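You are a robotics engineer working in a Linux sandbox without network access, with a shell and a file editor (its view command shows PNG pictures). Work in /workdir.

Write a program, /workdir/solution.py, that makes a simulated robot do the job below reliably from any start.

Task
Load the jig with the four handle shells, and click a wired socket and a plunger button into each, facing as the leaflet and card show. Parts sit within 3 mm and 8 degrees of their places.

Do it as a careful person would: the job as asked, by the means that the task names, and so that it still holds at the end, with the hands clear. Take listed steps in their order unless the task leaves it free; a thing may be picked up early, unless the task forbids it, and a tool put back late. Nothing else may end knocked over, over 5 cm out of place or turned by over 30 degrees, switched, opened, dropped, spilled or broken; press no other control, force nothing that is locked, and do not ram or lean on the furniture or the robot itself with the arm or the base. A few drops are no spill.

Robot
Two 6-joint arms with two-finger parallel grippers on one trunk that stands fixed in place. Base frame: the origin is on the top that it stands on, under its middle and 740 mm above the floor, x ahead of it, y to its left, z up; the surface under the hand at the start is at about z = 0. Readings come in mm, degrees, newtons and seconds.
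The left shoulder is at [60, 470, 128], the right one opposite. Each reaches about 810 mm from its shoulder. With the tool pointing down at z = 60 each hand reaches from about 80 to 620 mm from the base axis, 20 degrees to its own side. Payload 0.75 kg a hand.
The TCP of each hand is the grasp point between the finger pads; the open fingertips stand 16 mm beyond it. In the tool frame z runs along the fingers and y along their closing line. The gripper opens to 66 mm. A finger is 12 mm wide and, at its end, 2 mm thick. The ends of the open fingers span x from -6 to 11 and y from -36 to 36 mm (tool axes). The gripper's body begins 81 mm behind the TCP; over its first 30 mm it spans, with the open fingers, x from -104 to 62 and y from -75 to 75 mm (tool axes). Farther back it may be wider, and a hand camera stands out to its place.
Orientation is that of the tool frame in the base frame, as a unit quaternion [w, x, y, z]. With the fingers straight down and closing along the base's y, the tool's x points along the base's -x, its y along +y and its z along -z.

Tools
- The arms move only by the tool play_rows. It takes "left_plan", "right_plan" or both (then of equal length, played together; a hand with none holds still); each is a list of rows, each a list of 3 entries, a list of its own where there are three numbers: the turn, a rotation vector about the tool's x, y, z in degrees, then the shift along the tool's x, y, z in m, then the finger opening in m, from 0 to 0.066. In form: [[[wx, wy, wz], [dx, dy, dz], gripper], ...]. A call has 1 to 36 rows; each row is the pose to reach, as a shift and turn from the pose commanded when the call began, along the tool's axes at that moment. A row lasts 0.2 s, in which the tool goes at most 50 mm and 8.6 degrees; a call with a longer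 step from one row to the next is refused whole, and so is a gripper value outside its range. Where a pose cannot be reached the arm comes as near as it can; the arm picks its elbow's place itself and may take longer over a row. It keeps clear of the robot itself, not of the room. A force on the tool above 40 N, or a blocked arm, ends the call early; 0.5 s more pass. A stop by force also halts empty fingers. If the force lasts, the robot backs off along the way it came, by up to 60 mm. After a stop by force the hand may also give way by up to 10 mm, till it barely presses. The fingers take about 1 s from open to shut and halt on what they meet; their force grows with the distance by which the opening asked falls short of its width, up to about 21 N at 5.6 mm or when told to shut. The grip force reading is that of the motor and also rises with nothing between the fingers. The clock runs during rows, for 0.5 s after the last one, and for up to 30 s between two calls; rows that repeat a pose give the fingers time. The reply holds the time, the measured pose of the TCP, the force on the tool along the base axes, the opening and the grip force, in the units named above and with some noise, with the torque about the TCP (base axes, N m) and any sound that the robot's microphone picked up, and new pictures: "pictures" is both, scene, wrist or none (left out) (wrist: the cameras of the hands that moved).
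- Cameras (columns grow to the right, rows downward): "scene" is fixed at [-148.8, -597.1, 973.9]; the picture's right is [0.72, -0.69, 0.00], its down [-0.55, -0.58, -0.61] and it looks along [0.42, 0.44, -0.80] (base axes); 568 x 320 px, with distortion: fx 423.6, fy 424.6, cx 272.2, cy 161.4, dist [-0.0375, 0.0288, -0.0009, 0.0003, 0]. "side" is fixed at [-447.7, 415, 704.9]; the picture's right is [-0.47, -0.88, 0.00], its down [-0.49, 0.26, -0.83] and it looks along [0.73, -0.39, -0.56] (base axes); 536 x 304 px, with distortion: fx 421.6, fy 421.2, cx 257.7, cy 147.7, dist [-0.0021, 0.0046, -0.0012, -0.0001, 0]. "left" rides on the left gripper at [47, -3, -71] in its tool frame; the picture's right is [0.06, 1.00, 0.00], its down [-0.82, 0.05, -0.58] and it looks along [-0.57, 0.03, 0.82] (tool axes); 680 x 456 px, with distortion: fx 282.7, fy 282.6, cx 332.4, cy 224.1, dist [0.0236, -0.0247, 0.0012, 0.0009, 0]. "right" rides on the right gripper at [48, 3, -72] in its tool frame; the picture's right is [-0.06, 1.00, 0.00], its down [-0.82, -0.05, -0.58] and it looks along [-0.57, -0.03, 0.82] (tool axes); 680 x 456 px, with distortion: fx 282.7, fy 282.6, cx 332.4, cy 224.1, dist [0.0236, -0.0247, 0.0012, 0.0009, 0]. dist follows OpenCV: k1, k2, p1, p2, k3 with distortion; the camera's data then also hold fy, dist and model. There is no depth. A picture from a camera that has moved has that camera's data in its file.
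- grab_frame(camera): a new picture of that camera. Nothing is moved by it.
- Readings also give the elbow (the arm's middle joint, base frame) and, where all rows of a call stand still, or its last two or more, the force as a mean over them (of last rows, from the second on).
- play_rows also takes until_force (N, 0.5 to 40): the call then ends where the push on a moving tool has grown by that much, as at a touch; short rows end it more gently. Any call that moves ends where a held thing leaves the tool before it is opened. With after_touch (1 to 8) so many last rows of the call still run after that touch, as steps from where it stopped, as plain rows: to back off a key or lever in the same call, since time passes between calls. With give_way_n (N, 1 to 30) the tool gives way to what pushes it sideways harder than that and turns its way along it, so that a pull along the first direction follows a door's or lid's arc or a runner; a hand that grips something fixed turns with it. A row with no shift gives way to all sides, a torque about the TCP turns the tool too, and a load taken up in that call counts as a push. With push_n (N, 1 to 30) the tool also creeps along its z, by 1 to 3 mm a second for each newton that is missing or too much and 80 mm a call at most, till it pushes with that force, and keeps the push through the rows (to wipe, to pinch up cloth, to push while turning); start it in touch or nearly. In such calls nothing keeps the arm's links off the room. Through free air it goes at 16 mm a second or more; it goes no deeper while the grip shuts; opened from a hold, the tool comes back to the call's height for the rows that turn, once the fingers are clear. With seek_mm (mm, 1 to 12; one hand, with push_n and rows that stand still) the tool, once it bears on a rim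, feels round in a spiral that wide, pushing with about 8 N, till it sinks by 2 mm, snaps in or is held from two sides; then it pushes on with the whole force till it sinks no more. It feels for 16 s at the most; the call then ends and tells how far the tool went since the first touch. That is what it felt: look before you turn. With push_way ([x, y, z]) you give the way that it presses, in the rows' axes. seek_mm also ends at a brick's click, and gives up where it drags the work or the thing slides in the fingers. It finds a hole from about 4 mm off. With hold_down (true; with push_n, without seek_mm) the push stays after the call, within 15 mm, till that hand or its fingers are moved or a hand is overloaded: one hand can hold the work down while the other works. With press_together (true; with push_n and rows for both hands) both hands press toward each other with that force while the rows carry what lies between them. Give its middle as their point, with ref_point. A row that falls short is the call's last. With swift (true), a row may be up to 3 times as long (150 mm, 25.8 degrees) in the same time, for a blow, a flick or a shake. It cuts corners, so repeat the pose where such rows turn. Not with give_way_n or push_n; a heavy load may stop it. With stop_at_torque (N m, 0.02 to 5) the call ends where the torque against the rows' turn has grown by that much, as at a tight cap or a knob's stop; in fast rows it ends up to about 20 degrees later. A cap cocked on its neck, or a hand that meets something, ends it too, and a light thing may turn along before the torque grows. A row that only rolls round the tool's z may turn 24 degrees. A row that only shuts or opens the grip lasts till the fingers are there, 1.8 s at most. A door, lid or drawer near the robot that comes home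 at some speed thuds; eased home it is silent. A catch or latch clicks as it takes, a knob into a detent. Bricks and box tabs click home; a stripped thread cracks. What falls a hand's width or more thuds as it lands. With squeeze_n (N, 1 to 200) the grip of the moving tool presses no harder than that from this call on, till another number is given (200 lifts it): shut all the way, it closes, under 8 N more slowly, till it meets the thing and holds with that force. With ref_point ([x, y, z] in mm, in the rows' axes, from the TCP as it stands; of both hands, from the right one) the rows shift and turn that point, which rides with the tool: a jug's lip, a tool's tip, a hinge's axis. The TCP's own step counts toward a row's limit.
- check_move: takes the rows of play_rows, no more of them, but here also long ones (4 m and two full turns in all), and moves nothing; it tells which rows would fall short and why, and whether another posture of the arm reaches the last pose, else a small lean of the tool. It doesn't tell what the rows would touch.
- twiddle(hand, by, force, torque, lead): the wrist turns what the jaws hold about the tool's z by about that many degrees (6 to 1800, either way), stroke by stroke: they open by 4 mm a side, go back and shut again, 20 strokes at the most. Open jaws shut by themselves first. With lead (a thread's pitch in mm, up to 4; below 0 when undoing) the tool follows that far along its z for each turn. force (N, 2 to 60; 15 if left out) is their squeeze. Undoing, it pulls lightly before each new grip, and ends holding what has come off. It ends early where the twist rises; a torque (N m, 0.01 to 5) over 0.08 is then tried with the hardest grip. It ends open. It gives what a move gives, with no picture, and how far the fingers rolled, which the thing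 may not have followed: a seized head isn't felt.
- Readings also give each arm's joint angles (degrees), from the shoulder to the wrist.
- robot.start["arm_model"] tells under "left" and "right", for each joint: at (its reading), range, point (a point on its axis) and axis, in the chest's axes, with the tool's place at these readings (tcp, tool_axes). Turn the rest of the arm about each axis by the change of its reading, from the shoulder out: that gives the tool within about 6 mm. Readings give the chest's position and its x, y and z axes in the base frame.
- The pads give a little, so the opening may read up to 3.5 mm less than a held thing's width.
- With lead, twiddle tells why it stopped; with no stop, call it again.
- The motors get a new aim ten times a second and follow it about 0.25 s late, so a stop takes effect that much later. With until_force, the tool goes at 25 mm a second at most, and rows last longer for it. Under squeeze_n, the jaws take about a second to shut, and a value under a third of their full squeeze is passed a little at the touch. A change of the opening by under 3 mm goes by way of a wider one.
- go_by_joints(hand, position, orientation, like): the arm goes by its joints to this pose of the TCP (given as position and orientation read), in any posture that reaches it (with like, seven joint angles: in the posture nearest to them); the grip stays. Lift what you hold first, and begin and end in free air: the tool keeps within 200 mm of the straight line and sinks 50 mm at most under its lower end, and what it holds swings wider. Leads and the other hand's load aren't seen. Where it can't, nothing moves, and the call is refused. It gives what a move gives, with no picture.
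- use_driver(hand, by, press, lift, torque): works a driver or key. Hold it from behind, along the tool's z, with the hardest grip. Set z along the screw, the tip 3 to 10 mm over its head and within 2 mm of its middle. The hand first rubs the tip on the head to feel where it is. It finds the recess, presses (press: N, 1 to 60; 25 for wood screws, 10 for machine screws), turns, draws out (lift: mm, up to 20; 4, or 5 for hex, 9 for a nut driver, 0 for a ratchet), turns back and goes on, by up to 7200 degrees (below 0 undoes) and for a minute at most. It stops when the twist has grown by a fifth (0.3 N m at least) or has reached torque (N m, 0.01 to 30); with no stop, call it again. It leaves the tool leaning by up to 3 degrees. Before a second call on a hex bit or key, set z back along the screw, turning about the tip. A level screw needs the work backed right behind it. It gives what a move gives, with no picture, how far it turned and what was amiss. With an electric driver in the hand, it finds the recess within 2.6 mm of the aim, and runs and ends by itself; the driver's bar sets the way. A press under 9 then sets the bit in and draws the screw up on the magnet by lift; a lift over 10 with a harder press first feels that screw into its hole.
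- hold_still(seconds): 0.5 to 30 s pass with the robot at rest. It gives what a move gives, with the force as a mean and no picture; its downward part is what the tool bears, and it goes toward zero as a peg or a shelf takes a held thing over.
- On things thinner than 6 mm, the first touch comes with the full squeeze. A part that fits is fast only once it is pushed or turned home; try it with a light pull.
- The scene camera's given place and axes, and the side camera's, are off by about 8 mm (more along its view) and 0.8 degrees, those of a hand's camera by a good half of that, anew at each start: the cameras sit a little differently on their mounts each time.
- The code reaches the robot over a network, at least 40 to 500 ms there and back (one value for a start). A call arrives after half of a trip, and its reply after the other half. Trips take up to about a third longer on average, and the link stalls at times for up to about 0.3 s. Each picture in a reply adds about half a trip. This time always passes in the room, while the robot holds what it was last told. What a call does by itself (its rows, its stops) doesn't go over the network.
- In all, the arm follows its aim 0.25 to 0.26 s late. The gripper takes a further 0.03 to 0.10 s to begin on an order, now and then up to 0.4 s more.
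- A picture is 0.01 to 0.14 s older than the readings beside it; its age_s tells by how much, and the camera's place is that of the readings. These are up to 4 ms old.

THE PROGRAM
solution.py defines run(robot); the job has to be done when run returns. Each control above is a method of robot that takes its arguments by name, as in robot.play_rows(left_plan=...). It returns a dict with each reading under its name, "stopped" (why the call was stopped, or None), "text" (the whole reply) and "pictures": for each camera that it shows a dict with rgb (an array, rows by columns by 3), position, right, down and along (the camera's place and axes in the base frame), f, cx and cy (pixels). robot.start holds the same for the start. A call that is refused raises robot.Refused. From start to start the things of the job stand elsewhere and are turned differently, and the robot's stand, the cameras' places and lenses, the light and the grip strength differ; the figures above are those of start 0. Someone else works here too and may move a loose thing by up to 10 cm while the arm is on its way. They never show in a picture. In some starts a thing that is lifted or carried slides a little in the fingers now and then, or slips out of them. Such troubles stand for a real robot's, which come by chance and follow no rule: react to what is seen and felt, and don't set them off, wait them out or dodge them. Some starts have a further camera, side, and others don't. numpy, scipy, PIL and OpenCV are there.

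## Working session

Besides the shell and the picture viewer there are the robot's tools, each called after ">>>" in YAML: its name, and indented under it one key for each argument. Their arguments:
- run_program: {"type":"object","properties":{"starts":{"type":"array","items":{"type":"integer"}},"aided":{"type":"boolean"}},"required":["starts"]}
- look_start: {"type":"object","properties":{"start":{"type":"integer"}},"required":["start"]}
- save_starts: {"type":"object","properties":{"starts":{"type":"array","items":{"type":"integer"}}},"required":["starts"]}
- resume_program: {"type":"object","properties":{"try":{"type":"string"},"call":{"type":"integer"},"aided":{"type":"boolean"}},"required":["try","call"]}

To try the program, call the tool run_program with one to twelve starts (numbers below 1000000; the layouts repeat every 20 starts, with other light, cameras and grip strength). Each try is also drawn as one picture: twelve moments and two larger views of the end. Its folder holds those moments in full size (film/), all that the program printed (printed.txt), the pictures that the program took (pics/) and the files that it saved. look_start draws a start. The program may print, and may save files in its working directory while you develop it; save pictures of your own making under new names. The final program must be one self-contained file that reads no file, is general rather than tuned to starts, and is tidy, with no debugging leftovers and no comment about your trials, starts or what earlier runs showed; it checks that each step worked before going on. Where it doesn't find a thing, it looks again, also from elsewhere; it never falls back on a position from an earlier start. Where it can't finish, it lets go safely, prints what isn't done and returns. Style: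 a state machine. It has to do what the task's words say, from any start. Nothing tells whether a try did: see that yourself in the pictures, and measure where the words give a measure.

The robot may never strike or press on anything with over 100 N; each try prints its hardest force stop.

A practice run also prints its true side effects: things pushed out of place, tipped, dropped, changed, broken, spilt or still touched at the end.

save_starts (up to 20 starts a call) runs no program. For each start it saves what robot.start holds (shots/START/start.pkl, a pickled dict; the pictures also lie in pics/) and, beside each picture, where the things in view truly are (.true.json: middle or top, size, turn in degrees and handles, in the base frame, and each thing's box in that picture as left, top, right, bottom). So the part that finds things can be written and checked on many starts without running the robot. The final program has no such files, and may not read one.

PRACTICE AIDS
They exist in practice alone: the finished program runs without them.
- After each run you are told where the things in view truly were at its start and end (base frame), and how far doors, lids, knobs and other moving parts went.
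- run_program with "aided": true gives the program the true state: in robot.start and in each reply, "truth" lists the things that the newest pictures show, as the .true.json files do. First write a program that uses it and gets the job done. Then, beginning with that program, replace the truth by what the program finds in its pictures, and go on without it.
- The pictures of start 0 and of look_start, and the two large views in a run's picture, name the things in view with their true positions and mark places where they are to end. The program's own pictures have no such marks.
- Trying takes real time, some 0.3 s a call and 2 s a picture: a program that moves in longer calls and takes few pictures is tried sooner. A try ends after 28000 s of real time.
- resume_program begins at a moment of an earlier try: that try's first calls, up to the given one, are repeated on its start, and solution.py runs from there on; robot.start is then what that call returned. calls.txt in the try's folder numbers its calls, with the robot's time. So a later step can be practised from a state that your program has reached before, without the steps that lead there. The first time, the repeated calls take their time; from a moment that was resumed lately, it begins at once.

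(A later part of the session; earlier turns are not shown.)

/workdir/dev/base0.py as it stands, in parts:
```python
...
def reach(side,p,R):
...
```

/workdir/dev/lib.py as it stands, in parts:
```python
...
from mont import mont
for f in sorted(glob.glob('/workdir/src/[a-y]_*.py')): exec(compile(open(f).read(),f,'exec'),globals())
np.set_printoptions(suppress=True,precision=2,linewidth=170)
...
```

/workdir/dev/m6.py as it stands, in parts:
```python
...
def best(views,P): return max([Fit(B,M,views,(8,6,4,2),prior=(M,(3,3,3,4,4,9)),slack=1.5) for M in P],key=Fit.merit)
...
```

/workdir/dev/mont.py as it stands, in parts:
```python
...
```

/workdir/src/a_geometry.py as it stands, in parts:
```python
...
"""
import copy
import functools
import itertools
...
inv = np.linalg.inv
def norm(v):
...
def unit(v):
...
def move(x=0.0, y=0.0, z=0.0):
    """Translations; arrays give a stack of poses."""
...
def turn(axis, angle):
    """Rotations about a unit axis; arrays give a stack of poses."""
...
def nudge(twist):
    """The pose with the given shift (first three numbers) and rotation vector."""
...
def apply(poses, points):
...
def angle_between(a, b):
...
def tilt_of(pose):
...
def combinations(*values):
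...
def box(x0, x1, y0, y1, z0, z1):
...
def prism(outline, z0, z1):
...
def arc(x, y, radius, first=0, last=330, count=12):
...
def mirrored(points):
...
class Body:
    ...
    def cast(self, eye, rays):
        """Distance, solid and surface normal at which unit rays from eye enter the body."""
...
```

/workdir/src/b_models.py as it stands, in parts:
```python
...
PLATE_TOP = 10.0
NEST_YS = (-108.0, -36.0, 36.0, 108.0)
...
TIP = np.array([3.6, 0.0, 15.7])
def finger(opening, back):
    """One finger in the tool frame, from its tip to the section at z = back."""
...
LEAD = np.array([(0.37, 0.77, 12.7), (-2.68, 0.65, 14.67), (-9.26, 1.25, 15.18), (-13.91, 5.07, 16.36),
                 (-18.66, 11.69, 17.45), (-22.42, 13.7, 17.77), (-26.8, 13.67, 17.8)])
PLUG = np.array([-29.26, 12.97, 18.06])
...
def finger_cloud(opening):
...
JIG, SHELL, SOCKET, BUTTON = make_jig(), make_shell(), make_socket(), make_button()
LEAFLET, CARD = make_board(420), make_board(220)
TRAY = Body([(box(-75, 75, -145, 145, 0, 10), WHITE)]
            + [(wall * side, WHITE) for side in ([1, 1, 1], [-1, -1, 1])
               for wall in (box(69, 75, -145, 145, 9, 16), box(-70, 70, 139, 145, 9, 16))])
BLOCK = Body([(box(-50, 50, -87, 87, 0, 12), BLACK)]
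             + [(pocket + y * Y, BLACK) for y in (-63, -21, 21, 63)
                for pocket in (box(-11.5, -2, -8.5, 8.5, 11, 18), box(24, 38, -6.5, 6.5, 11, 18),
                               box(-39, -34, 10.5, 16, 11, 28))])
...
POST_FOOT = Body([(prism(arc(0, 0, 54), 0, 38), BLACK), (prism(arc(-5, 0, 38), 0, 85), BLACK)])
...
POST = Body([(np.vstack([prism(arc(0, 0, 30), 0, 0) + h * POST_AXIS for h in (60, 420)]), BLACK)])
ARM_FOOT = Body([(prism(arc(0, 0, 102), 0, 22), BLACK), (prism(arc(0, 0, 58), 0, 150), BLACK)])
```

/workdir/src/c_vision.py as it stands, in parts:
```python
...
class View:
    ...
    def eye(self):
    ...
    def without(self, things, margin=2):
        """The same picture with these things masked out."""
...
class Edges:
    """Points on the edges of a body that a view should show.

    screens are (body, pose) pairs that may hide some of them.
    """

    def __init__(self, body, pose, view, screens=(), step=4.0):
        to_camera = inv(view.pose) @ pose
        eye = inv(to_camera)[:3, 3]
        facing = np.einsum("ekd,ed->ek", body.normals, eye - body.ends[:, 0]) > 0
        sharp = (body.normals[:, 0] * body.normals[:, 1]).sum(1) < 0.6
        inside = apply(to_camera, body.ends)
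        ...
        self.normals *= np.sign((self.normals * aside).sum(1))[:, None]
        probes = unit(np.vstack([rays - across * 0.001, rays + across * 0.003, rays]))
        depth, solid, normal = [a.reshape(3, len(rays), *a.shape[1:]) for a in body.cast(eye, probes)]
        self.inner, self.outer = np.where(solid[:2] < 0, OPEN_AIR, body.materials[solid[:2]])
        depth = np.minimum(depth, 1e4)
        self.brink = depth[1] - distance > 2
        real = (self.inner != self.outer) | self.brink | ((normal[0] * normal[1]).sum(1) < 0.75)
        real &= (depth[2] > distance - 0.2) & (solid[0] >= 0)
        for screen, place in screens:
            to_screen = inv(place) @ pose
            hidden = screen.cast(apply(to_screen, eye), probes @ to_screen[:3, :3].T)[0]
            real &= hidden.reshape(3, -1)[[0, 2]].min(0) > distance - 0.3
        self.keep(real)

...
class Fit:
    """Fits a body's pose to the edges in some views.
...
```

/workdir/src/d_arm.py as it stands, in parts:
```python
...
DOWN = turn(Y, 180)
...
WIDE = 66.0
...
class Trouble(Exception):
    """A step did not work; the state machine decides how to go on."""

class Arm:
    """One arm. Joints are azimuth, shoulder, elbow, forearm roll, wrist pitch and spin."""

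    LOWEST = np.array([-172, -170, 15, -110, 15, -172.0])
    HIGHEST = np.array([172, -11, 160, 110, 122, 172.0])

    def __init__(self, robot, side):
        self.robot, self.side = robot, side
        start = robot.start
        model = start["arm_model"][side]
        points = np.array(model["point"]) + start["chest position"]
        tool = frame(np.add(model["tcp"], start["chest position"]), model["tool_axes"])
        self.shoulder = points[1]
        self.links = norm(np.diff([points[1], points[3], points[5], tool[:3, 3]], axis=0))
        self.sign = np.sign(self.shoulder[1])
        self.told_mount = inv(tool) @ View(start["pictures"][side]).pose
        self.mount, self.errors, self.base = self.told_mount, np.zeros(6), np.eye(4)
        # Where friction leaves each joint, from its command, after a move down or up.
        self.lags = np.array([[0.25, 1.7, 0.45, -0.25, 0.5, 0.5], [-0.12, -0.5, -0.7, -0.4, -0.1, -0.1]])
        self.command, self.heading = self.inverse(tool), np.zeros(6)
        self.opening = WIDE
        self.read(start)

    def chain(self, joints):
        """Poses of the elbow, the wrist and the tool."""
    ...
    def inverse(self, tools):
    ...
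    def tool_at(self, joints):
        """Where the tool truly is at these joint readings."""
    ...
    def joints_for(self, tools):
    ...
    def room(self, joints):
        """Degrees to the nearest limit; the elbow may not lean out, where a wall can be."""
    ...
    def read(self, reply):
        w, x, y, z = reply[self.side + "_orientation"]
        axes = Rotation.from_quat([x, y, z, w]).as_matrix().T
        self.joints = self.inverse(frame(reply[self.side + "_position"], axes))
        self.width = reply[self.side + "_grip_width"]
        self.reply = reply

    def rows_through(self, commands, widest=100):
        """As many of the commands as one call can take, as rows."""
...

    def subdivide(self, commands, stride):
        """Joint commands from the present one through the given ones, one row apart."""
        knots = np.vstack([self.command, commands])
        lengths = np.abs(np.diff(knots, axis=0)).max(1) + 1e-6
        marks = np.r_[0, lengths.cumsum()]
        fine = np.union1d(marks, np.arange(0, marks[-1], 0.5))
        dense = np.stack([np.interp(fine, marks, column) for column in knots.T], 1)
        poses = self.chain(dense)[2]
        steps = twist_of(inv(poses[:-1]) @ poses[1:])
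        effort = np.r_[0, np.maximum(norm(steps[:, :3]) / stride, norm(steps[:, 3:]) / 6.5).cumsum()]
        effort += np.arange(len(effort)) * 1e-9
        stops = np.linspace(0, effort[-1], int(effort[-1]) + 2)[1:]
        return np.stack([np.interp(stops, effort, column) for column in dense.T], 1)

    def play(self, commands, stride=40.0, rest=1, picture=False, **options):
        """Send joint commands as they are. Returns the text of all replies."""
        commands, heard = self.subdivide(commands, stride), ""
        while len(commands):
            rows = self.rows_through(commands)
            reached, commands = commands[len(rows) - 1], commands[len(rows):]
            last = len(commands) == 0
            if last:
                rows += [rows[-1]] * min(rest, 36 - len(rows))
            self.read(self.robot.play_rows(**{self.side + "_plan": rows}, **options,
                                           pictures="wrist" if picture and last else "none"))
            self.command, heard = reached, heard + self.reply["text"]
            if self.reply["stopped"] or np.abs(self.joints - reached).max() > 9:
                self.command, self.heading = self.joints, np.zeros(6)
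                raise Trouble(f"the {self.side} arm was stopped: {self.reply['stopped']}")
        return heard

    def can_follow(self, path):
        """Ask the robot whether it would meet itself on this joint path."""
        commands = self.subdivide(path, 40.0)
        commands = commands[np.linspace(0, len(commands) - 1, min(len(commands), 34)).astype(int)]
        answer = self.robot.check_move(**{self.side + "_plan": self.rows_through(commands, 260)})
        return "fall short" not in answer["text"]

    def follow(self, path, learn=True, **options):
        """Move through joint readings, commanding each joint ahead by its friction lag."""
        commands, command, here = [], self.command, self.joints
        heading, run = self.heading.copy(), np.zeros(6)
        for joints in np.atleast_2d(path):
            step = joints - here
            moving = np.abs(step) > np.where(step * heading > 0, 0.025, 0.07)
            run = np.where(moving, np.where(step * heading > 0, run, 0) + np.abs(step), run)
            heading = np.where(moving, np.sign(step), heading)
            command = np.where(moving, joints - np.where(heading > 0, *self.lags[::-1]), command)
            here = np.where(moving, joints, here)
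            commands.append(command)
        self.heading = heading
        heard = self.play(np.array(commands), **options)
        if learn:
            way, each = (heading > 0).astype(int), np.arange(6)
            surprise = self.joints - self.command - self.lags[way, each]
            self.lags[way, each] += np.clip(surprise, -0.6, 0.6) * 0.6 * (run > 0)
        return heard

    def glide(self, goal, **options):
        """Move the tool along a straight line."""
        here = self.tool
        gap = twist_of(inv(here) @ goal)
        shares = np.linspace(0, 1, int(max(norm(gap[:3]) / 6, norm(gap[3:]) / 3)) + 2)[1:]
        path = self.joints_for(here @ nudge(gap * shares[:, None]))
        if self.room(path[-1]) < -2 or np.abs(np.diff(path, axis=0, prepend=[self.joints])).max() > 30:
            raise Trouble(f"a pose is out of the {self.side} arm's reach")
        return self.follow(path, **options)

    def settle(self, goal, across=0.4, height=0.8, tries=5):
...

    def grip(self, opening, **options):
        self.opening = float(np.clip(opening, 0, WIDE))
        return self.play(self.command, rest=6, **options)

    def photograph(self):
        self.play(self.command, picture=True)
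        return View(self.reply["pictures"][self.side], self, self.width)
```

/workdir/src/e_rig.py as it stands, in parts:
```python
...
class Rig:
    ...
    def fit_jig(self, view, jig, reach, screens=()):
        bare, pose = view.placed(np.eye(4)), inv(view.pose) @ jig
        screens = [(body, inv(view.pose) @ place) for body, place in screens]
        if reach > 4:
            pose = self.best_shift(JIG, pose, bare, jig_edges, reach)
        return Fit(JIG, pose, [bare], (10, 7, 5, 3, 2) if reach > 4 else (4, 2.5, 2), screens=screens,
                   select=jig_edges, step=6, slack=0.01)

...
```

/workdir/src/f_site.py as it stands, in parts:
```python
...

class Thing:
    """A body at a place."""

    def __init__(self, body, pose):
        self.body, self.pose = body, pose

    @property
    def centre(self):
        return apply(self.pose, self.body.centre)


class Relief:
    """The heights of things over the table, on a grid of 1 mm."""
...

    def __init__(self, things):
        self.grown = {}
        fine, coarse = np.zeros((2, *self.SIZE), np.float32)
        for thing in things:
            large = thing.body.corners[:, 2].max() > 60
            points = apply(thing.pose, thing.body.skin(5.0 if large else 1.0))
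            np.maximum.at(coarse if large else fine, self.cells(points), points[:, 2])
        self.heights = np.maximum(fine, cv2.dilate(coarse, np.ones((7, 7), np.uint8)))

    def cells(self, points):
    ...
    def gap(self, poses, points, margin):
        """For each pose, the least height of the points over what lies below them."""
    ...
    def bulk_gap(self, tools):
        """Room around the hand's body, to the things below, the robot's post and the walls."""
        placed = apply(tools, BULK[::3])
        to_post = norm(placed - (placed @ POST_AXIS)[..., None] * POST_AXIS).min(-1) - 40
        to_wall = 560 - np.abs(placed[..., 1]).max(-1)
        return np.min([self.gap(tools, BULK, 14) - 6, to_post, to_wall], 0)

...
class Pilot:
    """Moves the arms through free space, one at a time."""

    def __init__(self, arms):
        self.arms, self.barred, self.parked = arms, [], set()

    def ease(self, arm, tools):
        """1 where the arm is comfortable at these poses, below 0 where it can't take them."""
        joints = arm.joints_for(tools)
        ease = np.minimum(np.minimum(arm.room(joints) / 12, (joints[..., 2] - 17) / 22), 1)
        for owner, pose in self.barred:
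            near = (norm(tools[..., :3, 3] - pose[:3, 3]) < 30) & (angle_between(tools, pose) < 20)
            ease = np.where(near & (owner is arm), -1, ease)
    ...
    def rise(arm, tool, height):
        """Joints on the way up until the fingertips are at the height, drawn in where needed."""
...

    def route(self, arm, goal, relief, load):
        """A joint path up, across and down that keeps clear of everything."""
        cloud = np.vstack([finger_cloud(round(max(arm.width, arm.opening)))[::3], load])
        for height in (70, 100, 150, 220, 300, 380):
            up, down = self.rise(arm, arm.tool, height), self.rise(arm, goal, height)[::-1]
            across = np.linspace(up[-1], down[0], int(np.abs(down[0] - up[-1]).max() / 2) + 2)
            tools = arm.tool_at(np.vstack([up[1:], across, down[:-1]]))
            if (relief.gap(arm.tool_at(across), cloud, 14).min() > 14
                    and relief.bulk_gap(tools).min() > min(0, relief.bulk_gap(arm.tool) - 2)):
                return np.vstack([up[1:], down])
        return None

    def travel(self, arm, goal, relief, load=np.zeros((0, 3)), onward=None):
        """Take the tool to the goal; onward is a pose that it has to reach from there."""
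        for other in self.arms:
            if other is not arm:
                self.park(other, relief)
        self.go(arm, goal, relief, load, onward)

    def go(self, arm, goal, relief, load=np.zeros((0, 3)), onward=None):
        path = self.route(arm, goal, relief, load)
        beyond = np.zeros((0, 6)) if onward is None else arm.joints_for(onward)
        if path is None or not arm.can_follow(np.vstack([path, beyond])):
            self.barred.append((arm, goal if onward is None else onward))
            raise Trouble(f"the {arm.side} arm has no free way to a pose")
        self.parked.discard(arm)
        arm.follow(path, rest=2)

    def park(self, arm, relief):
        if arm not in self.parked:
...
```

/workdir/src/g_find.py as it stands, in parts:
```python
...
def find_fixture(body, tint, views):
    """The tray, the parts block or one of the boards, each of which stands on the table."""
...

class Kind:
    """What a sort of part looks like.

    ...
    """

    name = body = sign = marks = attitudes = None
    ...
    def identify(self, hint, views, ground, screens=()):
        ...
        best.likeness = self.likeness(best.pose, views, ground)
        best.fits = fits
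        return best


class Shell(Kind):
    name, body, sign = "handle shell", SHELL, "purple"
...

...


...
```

```bash
cd /workdir && cp -r src dev/src_v1 && python - <<'E'
import re
def sub(f,a,b):
    s=open(f).read();assert s.count(a)==1,(f,a,s.count(a));open(f,'w').write(s.replace(a,b))
thing='''class Thing:
    """A body at a place."""

    def __init__(self, body, pose):
        self.body, self.pose = body, pose

    @property
    def centre(self):
        return apply(self.pose, self.body.centre)


'''
sub('src/f_site.py',thing,'')
open('src/a_geometry.py','a').write(thing.rstrip('\n')+'''

    def distance_to(self, points):
        skin = apply(self.pose, self.body.skin(4.0))
        return norm(skin - np.reshape(points, (-1, 1, 3))).min()


''')
sub('src/a_geometry.py','import copy\n','import contextlib\nimport copy\n')
sub('src/c_vision.py','screens are (body, pose) pairs that may hide some of them.','screens are things that may hide some of them.')
sub('src/c_vision.py','''        for screen, place in screens:
            to_screen = inv(place) @ pose
            hidden = screen.cast(''','''        for screen in screens:
            to_screen = inv(screen.pose) @ pose
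            hidden = screen.body.cast(''')
sub('src/e_rig.py','[(body, inv(view.pose) @ place) for body, place in screens]','[Thing(thing.body, inv(view.pose) @ thing.pose) for thing in screens]')
# arm
sub('src/d_arm.py','        self.opening = WIDE\n','        self.opening, self.snaps = WIDE, 0\n')
sub('src/d_arm.py','        self.reply = reply\n','        self.snaps += "snap" in str(reply.get("heard"))\n        self.reply = reply\n')
s=open('src/d_arm.py').read()
a=s.index('    def play(');b=s.index('    def can_follow')
s=s[:a]+'''    def play(self, commands, rest=1, picture=False):
        """Send joint commands as they are, and hold the last one for some rows."""
        commands = self.subdivide(commands)
        while len(commands):
            rows = self.rows_through(commands)
            reached, commands = commands[len(rows) - 1], commands[len(rows):]
            last = len(commands) == 0
            if last:
                rows += [rows[-1]] * min(rest, 36 - len(rows))
            self.read(self.robot.play_rows(**{self.side + "_plan": rows},
                                           pictures="wrist" if picture and last else "none"))
            self.command = reached
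            short = "out of reach" in self.reply["text"] or np.abs(self.joints - reached).max() > 9
            if self.reply["stopped"] or short:
                self.command, self.heading = self.joints, np.zeros(6)
                raise Trouble(f"the {self.side} arm stopped: {self.reply['stopped'] or 'it fell short'}")

'''+s[b:]
s=s.replace('def subdivide(self, commands, stride):','def subdivide(self, commands):').replace('norm(steps[:, :3]) / stride','norm(steps[:, :3]) / 40').replace('self.subdivide(path, 40.0)','self.subdivide(path)')
s=s.replace('        heard = self.play(np.array(commands), **options)\n','        self.play(np.array(commands), **options)\n').replace('* 0.6 * (run > 0)\n        return heard\n','* 0.6 * (run > 0)\n').replace('        return self.follow(path, **options)\n','        self.follow(path, **options)\n')
a=s.index('    def grip(');b=s.index('    def photograph')
s=s[:a]+'''    def lift(self, height):
        self.glide(move(z=height) @ self.tool, learn=False)

    def shove(self, depth):
        """Lower the command, so that the soft joints press harder on what the tool touches."""
        self.play(self.inverse(move(z=-depth) @ self.chain(self.command)[2]))

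    def grip(self, opening):
        self.opening = float(np.clip(opening, 0, WIDE))
        self.play(self.command, rest=6)

'''+s[b:]
open('src/d_arm.py','w').write(s)
# site
sub('src/f_site.py','''    def __init__(self, things):
        self.grown = {}
        fine, coarse = np.zeros((2, *self.SIZE), np.float32)
''','''    def __init__(self, things, base=None):
        self.grown = {}
        fine, coarse = np.zeros((2, *self.SIZE), np.float32)
        if base is not None:
            fine[:] = base.heights
''')
sub('src/f_site.py','.min(-1) - 40\n','.min(-1) - 60\n')
s=open('src/f_site.py').read()
a=s.index('    def route(');b=s.index('    def travel')
s=s[:a]+'''    def route(self, arm, goal, relief, load):
        """A joint path up, across and down that keeps clear of everything."""
        cloud = np.vstack([finger_cloud(round(max(arm.width, arm.opening)))[::3], load])
        least = relief.bulk_gap(np.array([arm.tool, goal])).min() - 3
        for height, drawn_in in ((70, 0), (100, 0), (150, 0), (220, 0), (150, 0.5), (150, 1), (300, 1)):
            up, down = self.rise(arm, arm.tool, height), self.rise(arm, goal, height)[::-1]
            ends = np.array([up[-1], down[0]])
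            tucked = ends + drawn_in * (self.TUCKED - ends) * [0, 1, 1, 1, 1, 0]
            knots = [ends[0], *tucked, ends[1]]
            across = np.vstack([np.linspace(a, b, int(np.abs(b - a).max() / 2) + 2)
                                for a, b in zip(knots, knots[1:])])
            upright = arm.tool_at(np.vstack([up, down]))
            if (relief.gap(arm.tool_at(across), cloud, 14).min() > 14
                    and relief.bulk_gap(arm.tool_at(across)).min() > min(12, least)
                    and relief.bulk_gap(upright).min() > min(0, least)
                    and arm.room(across).min() > min(0, arm.room(ends).min() - 1)):
                return np.vstack([up[1:], tucked, down])
        return None

'''+s[b:]
s=s.replace('''    """Moves the arms through free space, one at a time."""
''','''    """Moves the arms through free space, one at a time."""

    TUCKED = np.array([0, -95, 90, 0, 95, 0])
''')
s=s.replace('''        path = self.route(arm, goal, relief, load)
        beyond = np.zeros((0, 6)) if onward is None else arm.joints_for(onward)
        if path is None or not arm.can_follow(np.vstack([path, beyond])):
            self.barred.append((arm, goal if onward is None else onward))
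            raise Trouble(f"the {arm.side} arm has no free way to a pose")
        self.parked.discard(arm)
        arm.follow(path, rest=2)
''','''        path = self.route(arm, goal, relief, load)
        beyond = np.zeros((0, 6)) if onward is None else arm.joints_for(onward)
        self.barred.append((arm, goal if onward is None else onward))
        if path is None or not arm.can_follow(np.vstack([path, beyond])):
            raise Trouble(f"the {arm.side} arm has no free way to a pose")
        self.parked.discard(arm)
        arm.follow(path, rest=2)
        self.barred.pop()
''')
open('src/f_site.py','w').write(s)
# finder: keep the base class, the three kinds move to their own file
s=open('src/g_find.py').read().replace('        best.fits = fits\n','')
s=s[:s.index('class Kind:')]+s[s.index('class Kind:'):s.index('class Shell(Kind)')].replace('class Kind:','class Looks:')
open('src/g_find.py','w').write(s)
E
tail -25 src/a_geometry.py; tail -5 src/g_find.py
```

```text
            a, b, c = np.roll(triangle, -(sides.argmax() + 1), 0)
            u, v = combinations(*[np.linspace(0, 1, int(norm(end - a) / spacing) + 2)
                                  for end in (b, c)])
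            keep = u + v <= 1.0001
            points += [a + u[keep, None] * (b - a) + v[keep, None] * (c - a),
                       np.linspace(b, c, int(norm(c - b) / spacing) + 2)]
        points = np.vstack(points)
        return points[np.unique((points / spacing * 1.5).round(), axis=0, return_index=True)[1]]


class Thing:
    """A body at a place."""

    def __init__(self, body, pose):
        self.body, self.pose = body, pose

    @property
    def centre(self):
        return apply(self.pose, self.body.centre)

    def distance_to(self, points):
        skin = apply(self.pose, self.body.skin(4.0))
        return norm(skin - np.reshape(points, (-1, 1, 3))).min()


        best = max(fits, key=Fit.merit)
        best.likeness = self.likeness(best.pose, views, ground)
        return best
```

```bash
cd /workdir && python - <<'E'
def sub(f,a,b):
    s=open(f).read();assert s.count(a)==1,(f,a,s.count(a));open(f,'w').write(s.replace(a,b))
sub('src/d_arm.py','''class Arm:
''','''class Unreachable(Trouble):
    """The arm can't get to a pose."""


class Arm:
''')
sub('src/d_arm.py','''                raise Trouble(f"the {self.side} arm stopped: {self.reply['stopped'] or 'it fell short'}")
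''','''                if self.reply["stopped"]:
                    raise Trouble(f"the {self.side} arm was stopped: {self.reply['stopped']}")
                raise Unreachable(f"the {self.side} arm fell short of a pose")
''')
sub('src/d_arm.py','raise Trouble(f"a pose is out','raise Unreachable(f"a pose is out')
sub('src/f_site.py','''        self.barred.append((arm, goal if onward is None else onward))
        if path is None or not arm.can_follow(np.vstack([path, beyond])):
            raise Trouble(f"the {arm.side} arm has no free way to a pose")
        self.parked.discard(arm)
        arm.follow(path, rest=2)
        self.barred.pop()
''','''        with self.heading_for(arm, goal if onward is None else onward):
            if path is None or not arm.can_follow(np.vstack([path, beyond])):
                raise Unreachable(f"the {arm.side} arm has no free way to a pose")
            self.parked.discard(arm)
            arm.follow(path, rest=2)

    @contextlib.contextmanager
    def heading_for(self, arm, goal):
        """Bars a goal from later plans if it turns out to be out of reach."""
        try:
            yield
        except Unreachable:
            self.barred.append((arm, goal))
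            raise
''')
E
cat > src/h_kinds.py <<'E'
# --------------------------------------------------------------------------- kinds of part

ALL_ROUND = np.arange(-180, 180, 7.5)
CLOSING = (turn(Z, 90), np.eye(4), turn(X, 90))


def resting(up):
    """The least turn that brings a direction of a body to the vertical."""
    up = unit(np.array(up, float))
    return turn(unit(np.cross(up, Z)), np.degrees(np.arccos(up[2])))


def under_pads(points, margin):
    """Which points of the tool frame lie within the outline of the fingers, grown by the margin."""
    behind = TIP[2] - points[..., 2]
    return (behind > -margin) & (np.abs(points[..., 0] - TIP[0]) < 5 + 0.277 * behind + margin)


def pinches(body, block, axis, leans, offsets, depths, cost=0.0):
    """Grasps that close on a block of a body along an axis, as tool poses, widths and costs."""
    low, high = block.min(0), block.max(0)
    lean, offset, depth, flip = combinations(leans, offsets, depths, (0, 180))
    poses = (move(*(low + high) / 2) @ CLOSING[axis] @ turn(Y, lean) @ DOWN
             @ move(offset, 0, depth) @ turn(Z, flip) @ move(*-TIP))
    width = (high - low)[axis]
    face = low + (high - low) * np.stack(combinations(*np.roll(
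        np.array([[0.5] * 1, *[np.arange(0.05, 1, 0.1)] * 2], object), axis)), 1).astype(float)
    hold = under_pads(apply(inv(poses), face), -0.6).mean(1) * np.prod(high - low) / width
    rest = apply(inv(poses), body.skin(2.5 if width < 30 else 10.0))
    aside = np.abs(rest[..., 1]) - width / 2
    struck = under_pads(rest, 0.7) & (aside > 1) & (aside < 7 + 0.45 * (TIP[2] - rest[..., 2]))
    good = (hold > 5) & ~struck.any(1)
    return poses[good], np.full(good.sum(), width), cost + 7 / hold[good]


class Kind(Looks):
    """How a sort of part is handled.

    grasps, widths and costs tell the ways to hold it. At its seat, the fingers close along
    axis, and their tips and lean have to be within leeway of ideal. rests are the attitudes it
    can be put down in, with the tips about x and y from which it falls into them. hover and
    mouth are heights over the seat, sunk is the height below which it is in, and a part that
    clicks is pressed at its crown.
    """

    families = seat = axis = ideal = leeway = rests = crown = None
    distance, radius, hover, mouth, sunk, release = 145, 22, 28, 10, 3.0, 3.3

    def __init__(self):
        tables = [pinches(self.body, *family) for family in self.families]
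        self.grasps, self.widths, self.costs = [np.concatenate(column) for column in zip(*tables)]

    def misfit(self, grasps):
        """How badly each grasp suits the seat; 1 is the edge of what fits."""
        backs = -grasps[..., :3, 2]
        values = np.concatenate([apply(grasps, TIP), np.degrees(np.arcsin(backs[..., :2] * 0.999))], -1)
        proper = (np.abs(grasps[..., self.axis, 1]) > 0.97) & (backs[..., 2] > 0)
        shares = np.abs(values - self.ideal) / self.leeway
        return np.where(proper, (shares ** 3).sum(-1) ** (1 / 3), np.inf)

    @staticmethod
    def stage(pose):
        """0 for a part that is upright, 1 for one that lies and 2 for one on its head."""
        return int(np.digitize(tilt_of(pose), (55, 125)))


class Shell(Kind):
    name, body, sign = "handle shell", SHELL, "purple"
    marks = [("purple", SHELL.skin(16.0)[::4] * [0.98, 0.96, 0.96], 1.0)]
    attitudes = turn(Z, np.arange(0, 360, 6))
    twins, sway, blur, step = turn(Z, [0, 180]), (6, 4, 8), 10.0, 5.0

    families = [(box(-45, 35, -22.05, 22.05, 2, 27), 1, np.arange(-30, 31, 7.5),
                 (-20, -10, 0, 10, 20), (-5, -1, 2))]
    seat, axis, ideal, leeway = move(), 1, (-5, 0, 15, 0, 0), (28, 4, 8, 40, 10)
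    rests = [(np.eye(4), (0,), (0,))]
    distance, radius, hover, mouth, sunk, release = 200, 45, 36, 18, 2.5, 9.0

    @staticmethod
    def select(edges):
        return (edges.outward[:, 2] > 0.5) & (edges.points[:, 2] > 4)


class Socket(Kind):
    name, body, sign = "wired socket", SOCKET, "red"
    marks = [("lead", np.vstack([LEAD[1:], (LEAD[1:] + LEAD[:-1]) / 2]), 0.7),
             ("black", box(-2, 2, -5.5, 5.5, 5, 9.5), 0.15), ("pale", PLUG + 0.8 * np.eye(3), 0.15)]
    attitudes = nudge(np.c_[np.zeros((12000, 3)), Rotation.random(12000, 0).as_rotvec(degrees=True)])

    families = [(box(-2.7, 2.7, -6.07, 6.07, 4, 10.1), 1, ALL_ROUND, (-3, -1, 1, 3), (-0.5, 0.5, 1.5, 3)),
                (box(-2.7, 2.7, -4.8, 4.8, 2, 10.1), 0, ALL_ROUND, (-4, -2, 0, 2, 4), (-2, 0, 2), 0.2),
                (box(-2.39, 2.39, -2.23, 2.23, -1.09, 1.09) + PLUG, 1, ALL_ROUND, (-2, 0, 2), (1, 3), 0.3)]
    seat, axis, ideal, leeway = move(23.85), 1, (-0.7, 0, 6.6, 7, 0), (2.6, 2.5, 1.8, 20, 9)
    rests = [(resting((0.49, 0, 0.87)), (-20, 0, 20), (-12, 0, 15, 30, 42)),
             (resting((-1, 0, 0)), (0,), (-8, 0, 8))]
    crown = np.array([-0.7, 0, 12.2])


class Button(Kind):
    name, body, sign = "plunger button", BUTTON, "speck"
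    marks = [("spot", np.vstack([prism(arc(0, 0, 3.9, 0, 315, 8), *ends)
                                 for ends in ((0.5, 18.6), (6, 13))]), 1.0)]
    attitudes = np.concatenate([turn(Z, np.arange(0, 360, 10)) @ turn(X, tip) for tip in (0, 90)])
    twins = np.concatenate([end @ turn(Z, np.arange(0, 360, 45))
                            for end in (np.eye(4), move(z=19.15) @ turn(X, 180))])
    sway = (6, 6, 6)

    families = [(box(-4.6, 4.6, -3.86, 0.6, 4.5, 19.15), 0, ALL_ROUND, (-4.5, -3, -1.5, 0, 1.5, 3, 4.5),
                 (-2.5, -1.5, -0.5, 0.5, 1.5)),
                (box(-4, 4, -3.86, 3.5, 0, 19.15), 2, ALL_ROUND[::2], (0,), (0, 2), 1.5)]
    seat, axis = move(19.9, -13.55, 1.8), 0
    ideal, leeway = (0, 1.2, 12.5, 0, 18), (2.5, 3, 3, 9, 15)
    rests = [(np.eye(4), (-6, 0, 6), (0,)), (resting((0, 1, 0)), (-15, 0, 15), (0,)),
             (resting((0, -1, 0)), (-15, 0, 15), (0,))]
    crown = np.array([0, 0, 19.15])
    mouth, release = 8, 4.5


class Part(Thing):
    """A shell, socket or button. A shell keeps the kinds that are clicked into it."""

    def __init__(self, kind, pose):
        super().__init__(kind.body, pose)
        self.kind, self.fitted = kind, []
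        self.failures, self.put_at = 0, []

    def contents(self):
        return [Part(kind, self.pose @ kind.seat) for kind in self.fitted]


E
python - <<'E'
def sub(f,a,b):
    s=open(f).read();assert s.count(a)==1,(f,a,s.count(a));open(f,'w').write(s.replace(a,b))
sub('/workdir/src/h_kinds.py','''    face = low + (high - low) * np.stack(combinations(*np.roll(
        np.array([[0.5] * 1, *[np.arange(0.05, 1, 0.1)] * 2], object), axis)), 1).astype(float)
''','''    shares = [0.5 if k == axis else np.arange(0.05, 1, 0.1) for k in range(3)]
    face = low + (high - low) * np.stack(combinations(*shares), 1)
''')
E
cd dev && python - <<'E'
from lib import *
for K in (Shell,Socket,Button):
    t=time.time();k=K();m=k.misfit(k.grasps);print(k.name,len(k.grasps),dict(zip(*np.unique(k.widths.round(1),return_counts=True))),(m<.8).sum(),'%.1fs'%(time.time()-t))
    for i in np.argsort(m+k.costs)[:12:2]: print('  ',apply(k.grasps[i],TIP),np.degrees(np.arcsin(-k.grasps[i][:2,2])),'%.2f %.2f'%(m[i],k.costs[i]))
E
```

```text
handle shell 266 {np.float64(44.1): np.int64(266)} 162 0.0s
   [-5.   0.  15.5] [-0. -0.] 0.06 0.04
   [-4.87  0.   15.49] [ 7.5 -0. ] 0.19 0.04
   [-5.13  0.   15.49] [-7.5 -0. ] 0.19 0.04
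   [-5.   0.  12.5] [-0. -0.] 0.31 0.03
   [-5.26  0.   12.52] [ 7.5 -0. ] 0.33 0.03
   [-5.26  0.   12.52] [ 7.5 -0. ] 0.33 0.03
wired socket 2486 {np.float64(4.5): np.int64(406), np.float64(5.4): np.int64(864), np.float64(12.1): np.int64(1216)} 38 0.1s
   [-1.06  0.    6.68] [ 7.5 -0. ] 0.14 0.44
   [-1.    0.    6.55] [-0. -0.] 0.35 0.43
   [-1.19  0.    5.69] [ 7.5 -0. ] 0.51 0.33
   [-1.1   0.    6.83] [15. -0.] 0.41 0.44
   [-1.35  0.    5.86] [15. -0.] 0.53 0.33
   [-1.    0.    5.55] [-0. -0.] 0.62 0.35
plunger button 2904 {np.float64(9.2): np.int64(2808), np.float64(19.2): np.int64(96)} 58 0.0s
   [ 0.    1.66 12.5 ] [ 0. 15.] 0.23 0.41
   [ 0.    1.4  11.53] [ 0. 15.] 0.35 0.32
   [ 0.    0.21 12.89] [ 0. 15.] 0.36 0.31
   [ 0.   -0.05 11.92] [ 0. 15.] 0.44 0.26
   [ 0.    0.33 12.64] [ 0.  22.5] 0.37 0.33
   [ 0.   -0.05 11.71] [ 0.  22.5] 0.49 0.26
```

```bash
cd /workdir && cat > src/i_plan.py <<'E'
# --------------------------------------------------------------------------- planning

Offer = collections.namedtuple("Offer", "arm grasps widths openings costs")
Plan = collections.namedtuple("Plan", "cost arm grasp width opening place nest")


def best_plan(offer, costs, places, nest=None, rows=None):
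    """The cheapest of some ways to put a part somewhere; rows are their grasps in the offer."""
    best = costs.argmin()
    row = best if rows is None else rows[best]
    return Plan(costs[best], offer.arm, offer.grasps[row], offer.widths[row], offer.openings[row],
                places if places.ndim == 2 else places[best], nest)


def diverse(tools, costs, count):
    """Indices of the cheapest poses that differ in attitude."""
    costs, chosen = costs.copy(), []
    while len(chosen) < count and np.isfinite(costs.min(initial=np.inf)):
        chosen.append(costs.argmin())
        costs[angle_between(tools, tools[chosen[-1]]) < 12] = np.inf
    return np.array(chosen, int)


def lowered(poses, body):
    """The poses moved down or up until the body touches the table."""
    return move(z=-apply(poses, body.feet)[..., 2].min(-1)) @ poses


def slant_cost(tools):
    slant = 180 - tilt_of(tools)
    return np.where(slant < 54, (slant / 42) ** 2, np.inf)


def table_cost(tools, openings):
    """The cost of tool poses over the bare table."""
    sides = np.abs(tools[..., 2, 1]) * openings / 2
    hand = np.vstack([finger(0, -42), mirrored(finger(0, -42))])
    gap = apply(tools, hand)[..., 2].min(-1) - sides
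    rail = apply(tools, box(-29, 60, -75, 75, -105, -81))[..., 2].min(-1)
    return np.where((gap > 0.3) & (rail > 8), slant_cost(tools) + 0.2 * np.maximum(2.5 - gap, 0), np.inf)


class Planner:
    """Works out how to take a part to a nest: directly, or by way of a place to grip it anew."""

    RELAY = 2.5

    def __init__(self, bench, pilot, part, nest):
        self.bench, self.pilot, self.part, self.nest, self.kind = bench, pilot, part, nest, part.kind
        self.relief = bench.relief(without=part)
        self.clutter = Relief([other for other in bench.loose if other is not part])

    def strain(self, arm, tools, thorough=True):
        """What it costs an arm to work at these poses."""
        ease = self.pilot.ease(arm, tools)
        if thorough:
            ease = np.minimum(ease, self.pilot.ease(arm, move(z=20) @ tools @ move(z=-25)) + 0.1)
        costs = np.where(ease > 0.12, 1.5 * (1 - ease), np.inf)
        possible = np.isfinite(costs)
        if thorough and possible.any():
            gap = self.relief.bulk_gap(tools[possible])
            costs[possible] += np.where(gap > 0, np.maximum(1 - gap / 15, 0), np.inf)
        return costs

    def crowding(self, tools, openings, least=0.2):
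        """What the lack of room around the fingers costs."""
        costs, openings = np.zeros(len(tools)), np.round(openings)
        for opening in np.unique(openings):
            which, cloud = openings == opening, finger_cloud(opening)
            tight, wide = (self.relief.gap(tools[which], cloud, margin) for margin in (1, 3))
            costs[which] = np.where(tight > least, 0.2 * np.maximum(2.5 - tight, 0) + np.maximum(-tight, 0)
                                    + 0.25 * np.clip(-wide, 0, 3), np.inf)
        return costs

    def offer(self, arm):
        """The grasps with which an arm can pick the part up."""
        kind = self.kind
        tools = self.part.pose @ kind.grasps
        rows = np.nonzero(np.isfinite(slant_cost(tools)))[0]
        costs = kind.costs[rows] + slant_cost(tools[rows]) + self.strain(arm, tools[rows])
        rows, costs = rows[np.isfinite(costs)], costs[np.isfinite(costs)]
        widths, least = kind.widths[rows], 0.2 - 1.5 * min(self.part.failures, 3)
        roomy, snug = (self.crowding(tools[rows], widths + spare, least) for spare in (9.5, 6))
        openings = widths + np.where(roomy <= snug + 0.6, 9.5, 6)
        costs += np.minimum(roomy, snug + 0.6)
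        good = np.isfinite(costs)
        return Offer(arm, kind.grasps[rows[good]], widths[good], openings[good], costs[good])

    def seating(self, arm, grasps, nest, limit=0.85):
        """What it costs to put the part into a nest with each grasp."""
        seat = self.bench.nest(nest) @ self.kind.seat
        misfits = self.kind.misfit(grasps)
        costs, fitting = np.full(len(grasps), np.inf), misfits < limit
        if fitting.any():
            costs[fitting] = 1.5 * misfits[fitting] ** 2 + 1.5 * self.strain(arm, seat @ grasps[fitting])
        return costs

    def direct(self, offer, nest, limit):
        seat = self.bench.nest(nest) @ self.kind.seat
        costs = offer.costs + self.seating(offer.arm, offer.grasps, nest, limit)
        if self.clutter.gap(move(z=3) @ seat, self.kind.body.skin(4.0), 1) < 0:
            costs[:] = np.inf
        return best_plan(offer, costs, seat, nest)

    @functools.cached_property
    def finishers(self):
        """For each arm, some grasps that would seat the part, with their costs."""
        result = []
        for arm in self.pilot.arms:
            costs = self.kind.costs + self.seating(arm, self.kind.grasps, self.nest)
            result += [(arm, self.kind.grasps[row], self.kind.widths[row], costs[row])
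                       for row in diverse(self.kind.grasps, costs, 6)]
        return result

    def onward(self, poses, thorough):
        """What it would cost to seat the part from each of these poses."""
        best = np.full(len(poses), 9.0)
        for arm, grasp, width, cost in self.finishers:
            tools = poses @ grasp
            costs = cost + slant_cost(tools) + self.strain(arm, tools, thorough)
            if thorough:
                costs += self.crowding(tools, np.full(len(tools), width + 9.5))
            best = np.minimum(best, costs)
        return best

    @functools.cached_property
    def spots(self):
        """Free places on the table in all turns, with their costs."""
        room = cv2.distanceTransform((self.relief.heights == 0).astype(np.uint8), cv2.DIST_L2, 5)
        points = np.stack(combinations(np.arange(60, 540, 22), np.arange(-330, 331, 22), 0), 1)
        spare = room[self.relief.cells(points)] - self.kind.radius
        costs = np.maximum(1 - spare / 30, 0) + norm(points - self.part.centre) / 800
        for earlier in self.part.put_at:
            costs += 2 * (norm(points - earlier) < 45)
        rows, yaws = combinations(np.nonzero(spare > 0)[0], np.arange(0, 360, 24))
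        return move(*points[rows].T) @ turn(Z, yaws), costs[rows]

    def relays(self, offer, attitude, rolls, pitches):
        """The best way to put the part on the table so that it comes to rest in an attitude."""
        body, (spots, spot_costs) = self.kind.body, self.spots
        stage, rest = self.kind.stage(attitude), lowered(attitude, body)
        roll, pitch = combinations(rolls, pitches)
        releases = lowered(turn(X, roll) @ turn(Y, pitch) @ attitude, body)
        tips, rows = combinations(np.arange(len(releases)), np.arange(len(offer.costs)))
        tools = releases[tips] @ offer.grasps[rows]
        costs = offer.costs[rows] + table_cost(tools, offer.openings[rows])
        costs += (np.abs(roll) / 50 + np.abs(pitch) / 90)[tips]
        chosen = diverse(tools, costs, 7)
        if len(chosen) == 0 or len(spots) == 0:
            return []
        costs = costs[chosen, None] + spot_costs
        costs = costs + self.strain(offer.arm, spots @ tools[chosen, None], False)
        guess = costs + (self.onward(spots @ rest, False) if stage == 0 else 0)
        ways, where = np.unravel_index(np.argsort(guess, None)[:600:3], guess.shape)
        costs, ways = costs[ways, where], chosen[ways]
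        tools, places = spots[where] @ tools[ways], spots[where] @ releases[tips[ways]]
        costs += 0.5 * self.strain(offer.arm, tools) + self.crowding(tools, offer.openings[rows[ways]])
        costs[self.relief.gap(move(z=1) @ spots[where] @ rest, body.skin(4.0), 8) < 0] = np.inf
        if stage == 0:
            costs += self.onward(spots[where] @ rest, True)
        else:
            costs += 11 + 5 * (stage >= self.kind.stage(self.part.pose))
        return [best_plan(offer, costs + self.RELAY, places, None, rows[ways])]

    def by_other_nests(self, offer):
        """Ways for a shell to wait in another nest until the other arm takes it on."""
        plans = []
        for nest, shell in enumerate(self.bench.nests):
            seat = self.bench.nest(nest)
            if shell is None and nest != self.nest and norm(seat[:3, 3] - self.part.pose[:3, 3]) > 20:
                plan = self.direct(offer, nest, 0.85)
                onward = self.onward(seat[None], True)[0] + 2 * len(self.part.put_at)
                plans.append(plan._replace(cost=plan.cost + onward + self.RELAY))
        return plans

    def plan(self, offers, aside=False, limit=0.85):
        """The best plan for these offers. With aside, the part only goes to the table."""
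        offers = [offer for offer in offers if len(offer.costs)]
        plans = [] if aside else [self.direct(offer, self.nest, limit) for offer in offers]
        enough = 4.0 + 3 * len(self.part.put_at)
        if not any(plan.cost < enough for plan in plans):
            for offer in offers:
                if self.kind.crown is None and not aside:
                    plans += self.by_other_nests(offer)
                for rest in self.kind.rests:
                    if self.kind.stage(rest[0]) == 0 or not any(plan.cost < 14 for plan in plans):
                        plans += self.relays(offer, *rest)
        plans = [plan for plan in plans if np.isfinite(plan.cost)]
        if not plans:
            raise Trouble(f"there is no way to handle a {self.kind.name} where it is")
        return min(plans, key=lambda plan: plan.cost)


E
sed -i 's/^import contextlib$/import collections\nimport contextlib/' src/a_geometry.py
cat > src/h_world.py <<'E'
# --------------------------------------------------------------------------- the work place

class Bench:
    """What is known to be on the table."""

    FIXTURES = ((LEAFLET, "pale"), (CARD, "pale"), (TRAY, "pale"), (BLOCK, "dark"))

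    def __init__(self, arms):
        self.feet = [Thing(POST_FOOT, move())] + [Thing(ARM_FOOT, move(*arm.shoulder[:2])) for arm in arms]
        self.jig, self.fixtures = None, {}
        self.ground = Relief(self.feet)
        self.loose, self.nests, self.ghosts = [], [None] * len(NEST_YS), []

    def nest(self, index):
        return self.jig.pose @ move(y=NEST_YS[index])

    def parts(self, without=None):
        parts = [part for part in self.loose + self.nests if part not in (None, without)]
        return parts + [inner for part in parts for inner in part.contents()]

    def relief(self, without=None):
        return Relief(self.parts(without), self.ground)

    def screens(self, point, without=None):
        """The things that may hide something at a point."""
        low = [thing for body, thing in self.fixtures.items() if body in (TRAY, BLOCK)]
        return [thing for thing in [self.jig] + low + self.parts(without) if thing.distance_to(point) < 45]

    def crowds_jig(self, part):
        """Whether a part lies where a shell goes, or too near that to be gripped later."""
        points = apply(inv(self.jig.pose) @ part.pose, np.vstack([[0, 0, 7], part.body.feet]))
        beyond = norm(np.maximum(np.abs(points[:, :2]) - [52.5, 130], 0))
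        return beyond[0] < 27 or beyond.min() < 5

    def place_fixtures(self, jig, views):
        self.jig = Thing(JIG, jig)
        known = self.feet + [self.jig, Thing(POST, move())]
        for body, tint in self.FIXTURES:
            fit = find_fixture(body, tint, [view.without(known) for view in views])
            if fit is not None and fit.score > 0.42:
                self.fixtures[body] = Thing(body, fit.pose)
            known += [self.fixtures[body]] if body in self.fixtures else []
        self.ground = Relief(self.feet + [self.jig] + list(self.fixtures.values()))

    def is_taken(self, point, kind, without, reach):
        """Whether the tint at a point is explained by a known part."""
        return any(other.distance_to(point) < reach * (2 if other.body is SHELL else 1)
                   for other in self.parts(without) if other.kind is kind or SOCKET not in (other.body, kind.body))

    def identify(self, kind, hint, views, without=None):
        """The fit of a part at a hint, if it is one and no other known part."""
        fit = kind.identify(hint, views, self.ground, self.screens(hint, without))
        if fit is None or fit.likeness < 0.15 or fit.score < 0.25:
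            return None
        middle = apply(fit.pose, kind.body.centre)
        twins = [other for other in self.parts(without) if other.kind is kind]
        if any(norm(other.centre - middle) < (30 if kind.body is SHELL else 7) for other in twins):
            return None
        return fit

    def gather(self, kind, views):
        """Find all loose parts of a kind in views of the whole table."""
        tall = self.feet + [Thing(POST, move())]
        tall += [thing for body, thing in self.fixtures.items() if body in (LEAFLET, CARD)]
        tall += [part for part in self.parts() if part.body is SHELL and kind.body is BUTTON]
        for hint in kind.hints([view.without(tall) for view in views], count=14):
            if sum(part.kind is kind for part in self.parts()) == len(self.nests):
                break
            doubts = sum(norm(ghost - hint) < 25 for sort, ghost in self.ghosts if sort is kind)
            if doubts < 2 and not self.is_taken(hint, kind, None, 7):
                fit = self.identify(kind, hint, views)
                if fit is not None:
                    self.loose.append(Part(kind, fit.pose))

    def relocate(self, part, views, reach):
        """The best fit of a part within reach of where it was."""
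        kind, (x, y, _) = part.kind, part.centre
        hints = kind.hints(views, (x - reach, x + reach, y - reach, y + reach), 2 + reach // 30)
        hints = [hint for hint in hints if not self.is_taken(hint, kind, part, 3)]
        fits = [kind.fit(part.pose, views, self.screens(part.centre, part), reaches=(7, 4, 2.5, 1.5))]
        fits = [fit for fit in fits if fit.score > 0.45]
        for hint in hints:
            fit = self.identify(kind, hint, views, part)
            fits += [] if fit is None else [fit]
            if fit is not None and fit.score > 0.45:
                break
        return max(fits, key=Fit.merit, default=None)

    def settle(self, part, share):
        """Move a part by a share of the way to where it would touch what is under it."""
        under = self.relief(without=part)
        gap = under.gap(part.pose, part.body.skin(4.0), 0)
        flat = apply(part.pose, part.body.feet)[:, 2].min()
        gap = min([gap, flat, flat - PLATE_TOP], key=abs)
        if abs(gap) < 5:
            part.pose = move(z=-share * gap) @ part.pose


E
mv src/h_world.py src/hh_bench.py; sed -i "s#\[a-y\]_\*.py#[a-y]*_*.py#" dev/lib.py; ls src
```

```text
a_geometry.py
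b_models.py
c_vision.py
d_arm.py
e_rig.py
f_site.py
g_find.py
h_kinds.py
hh_bench.py
i_plan.py
```

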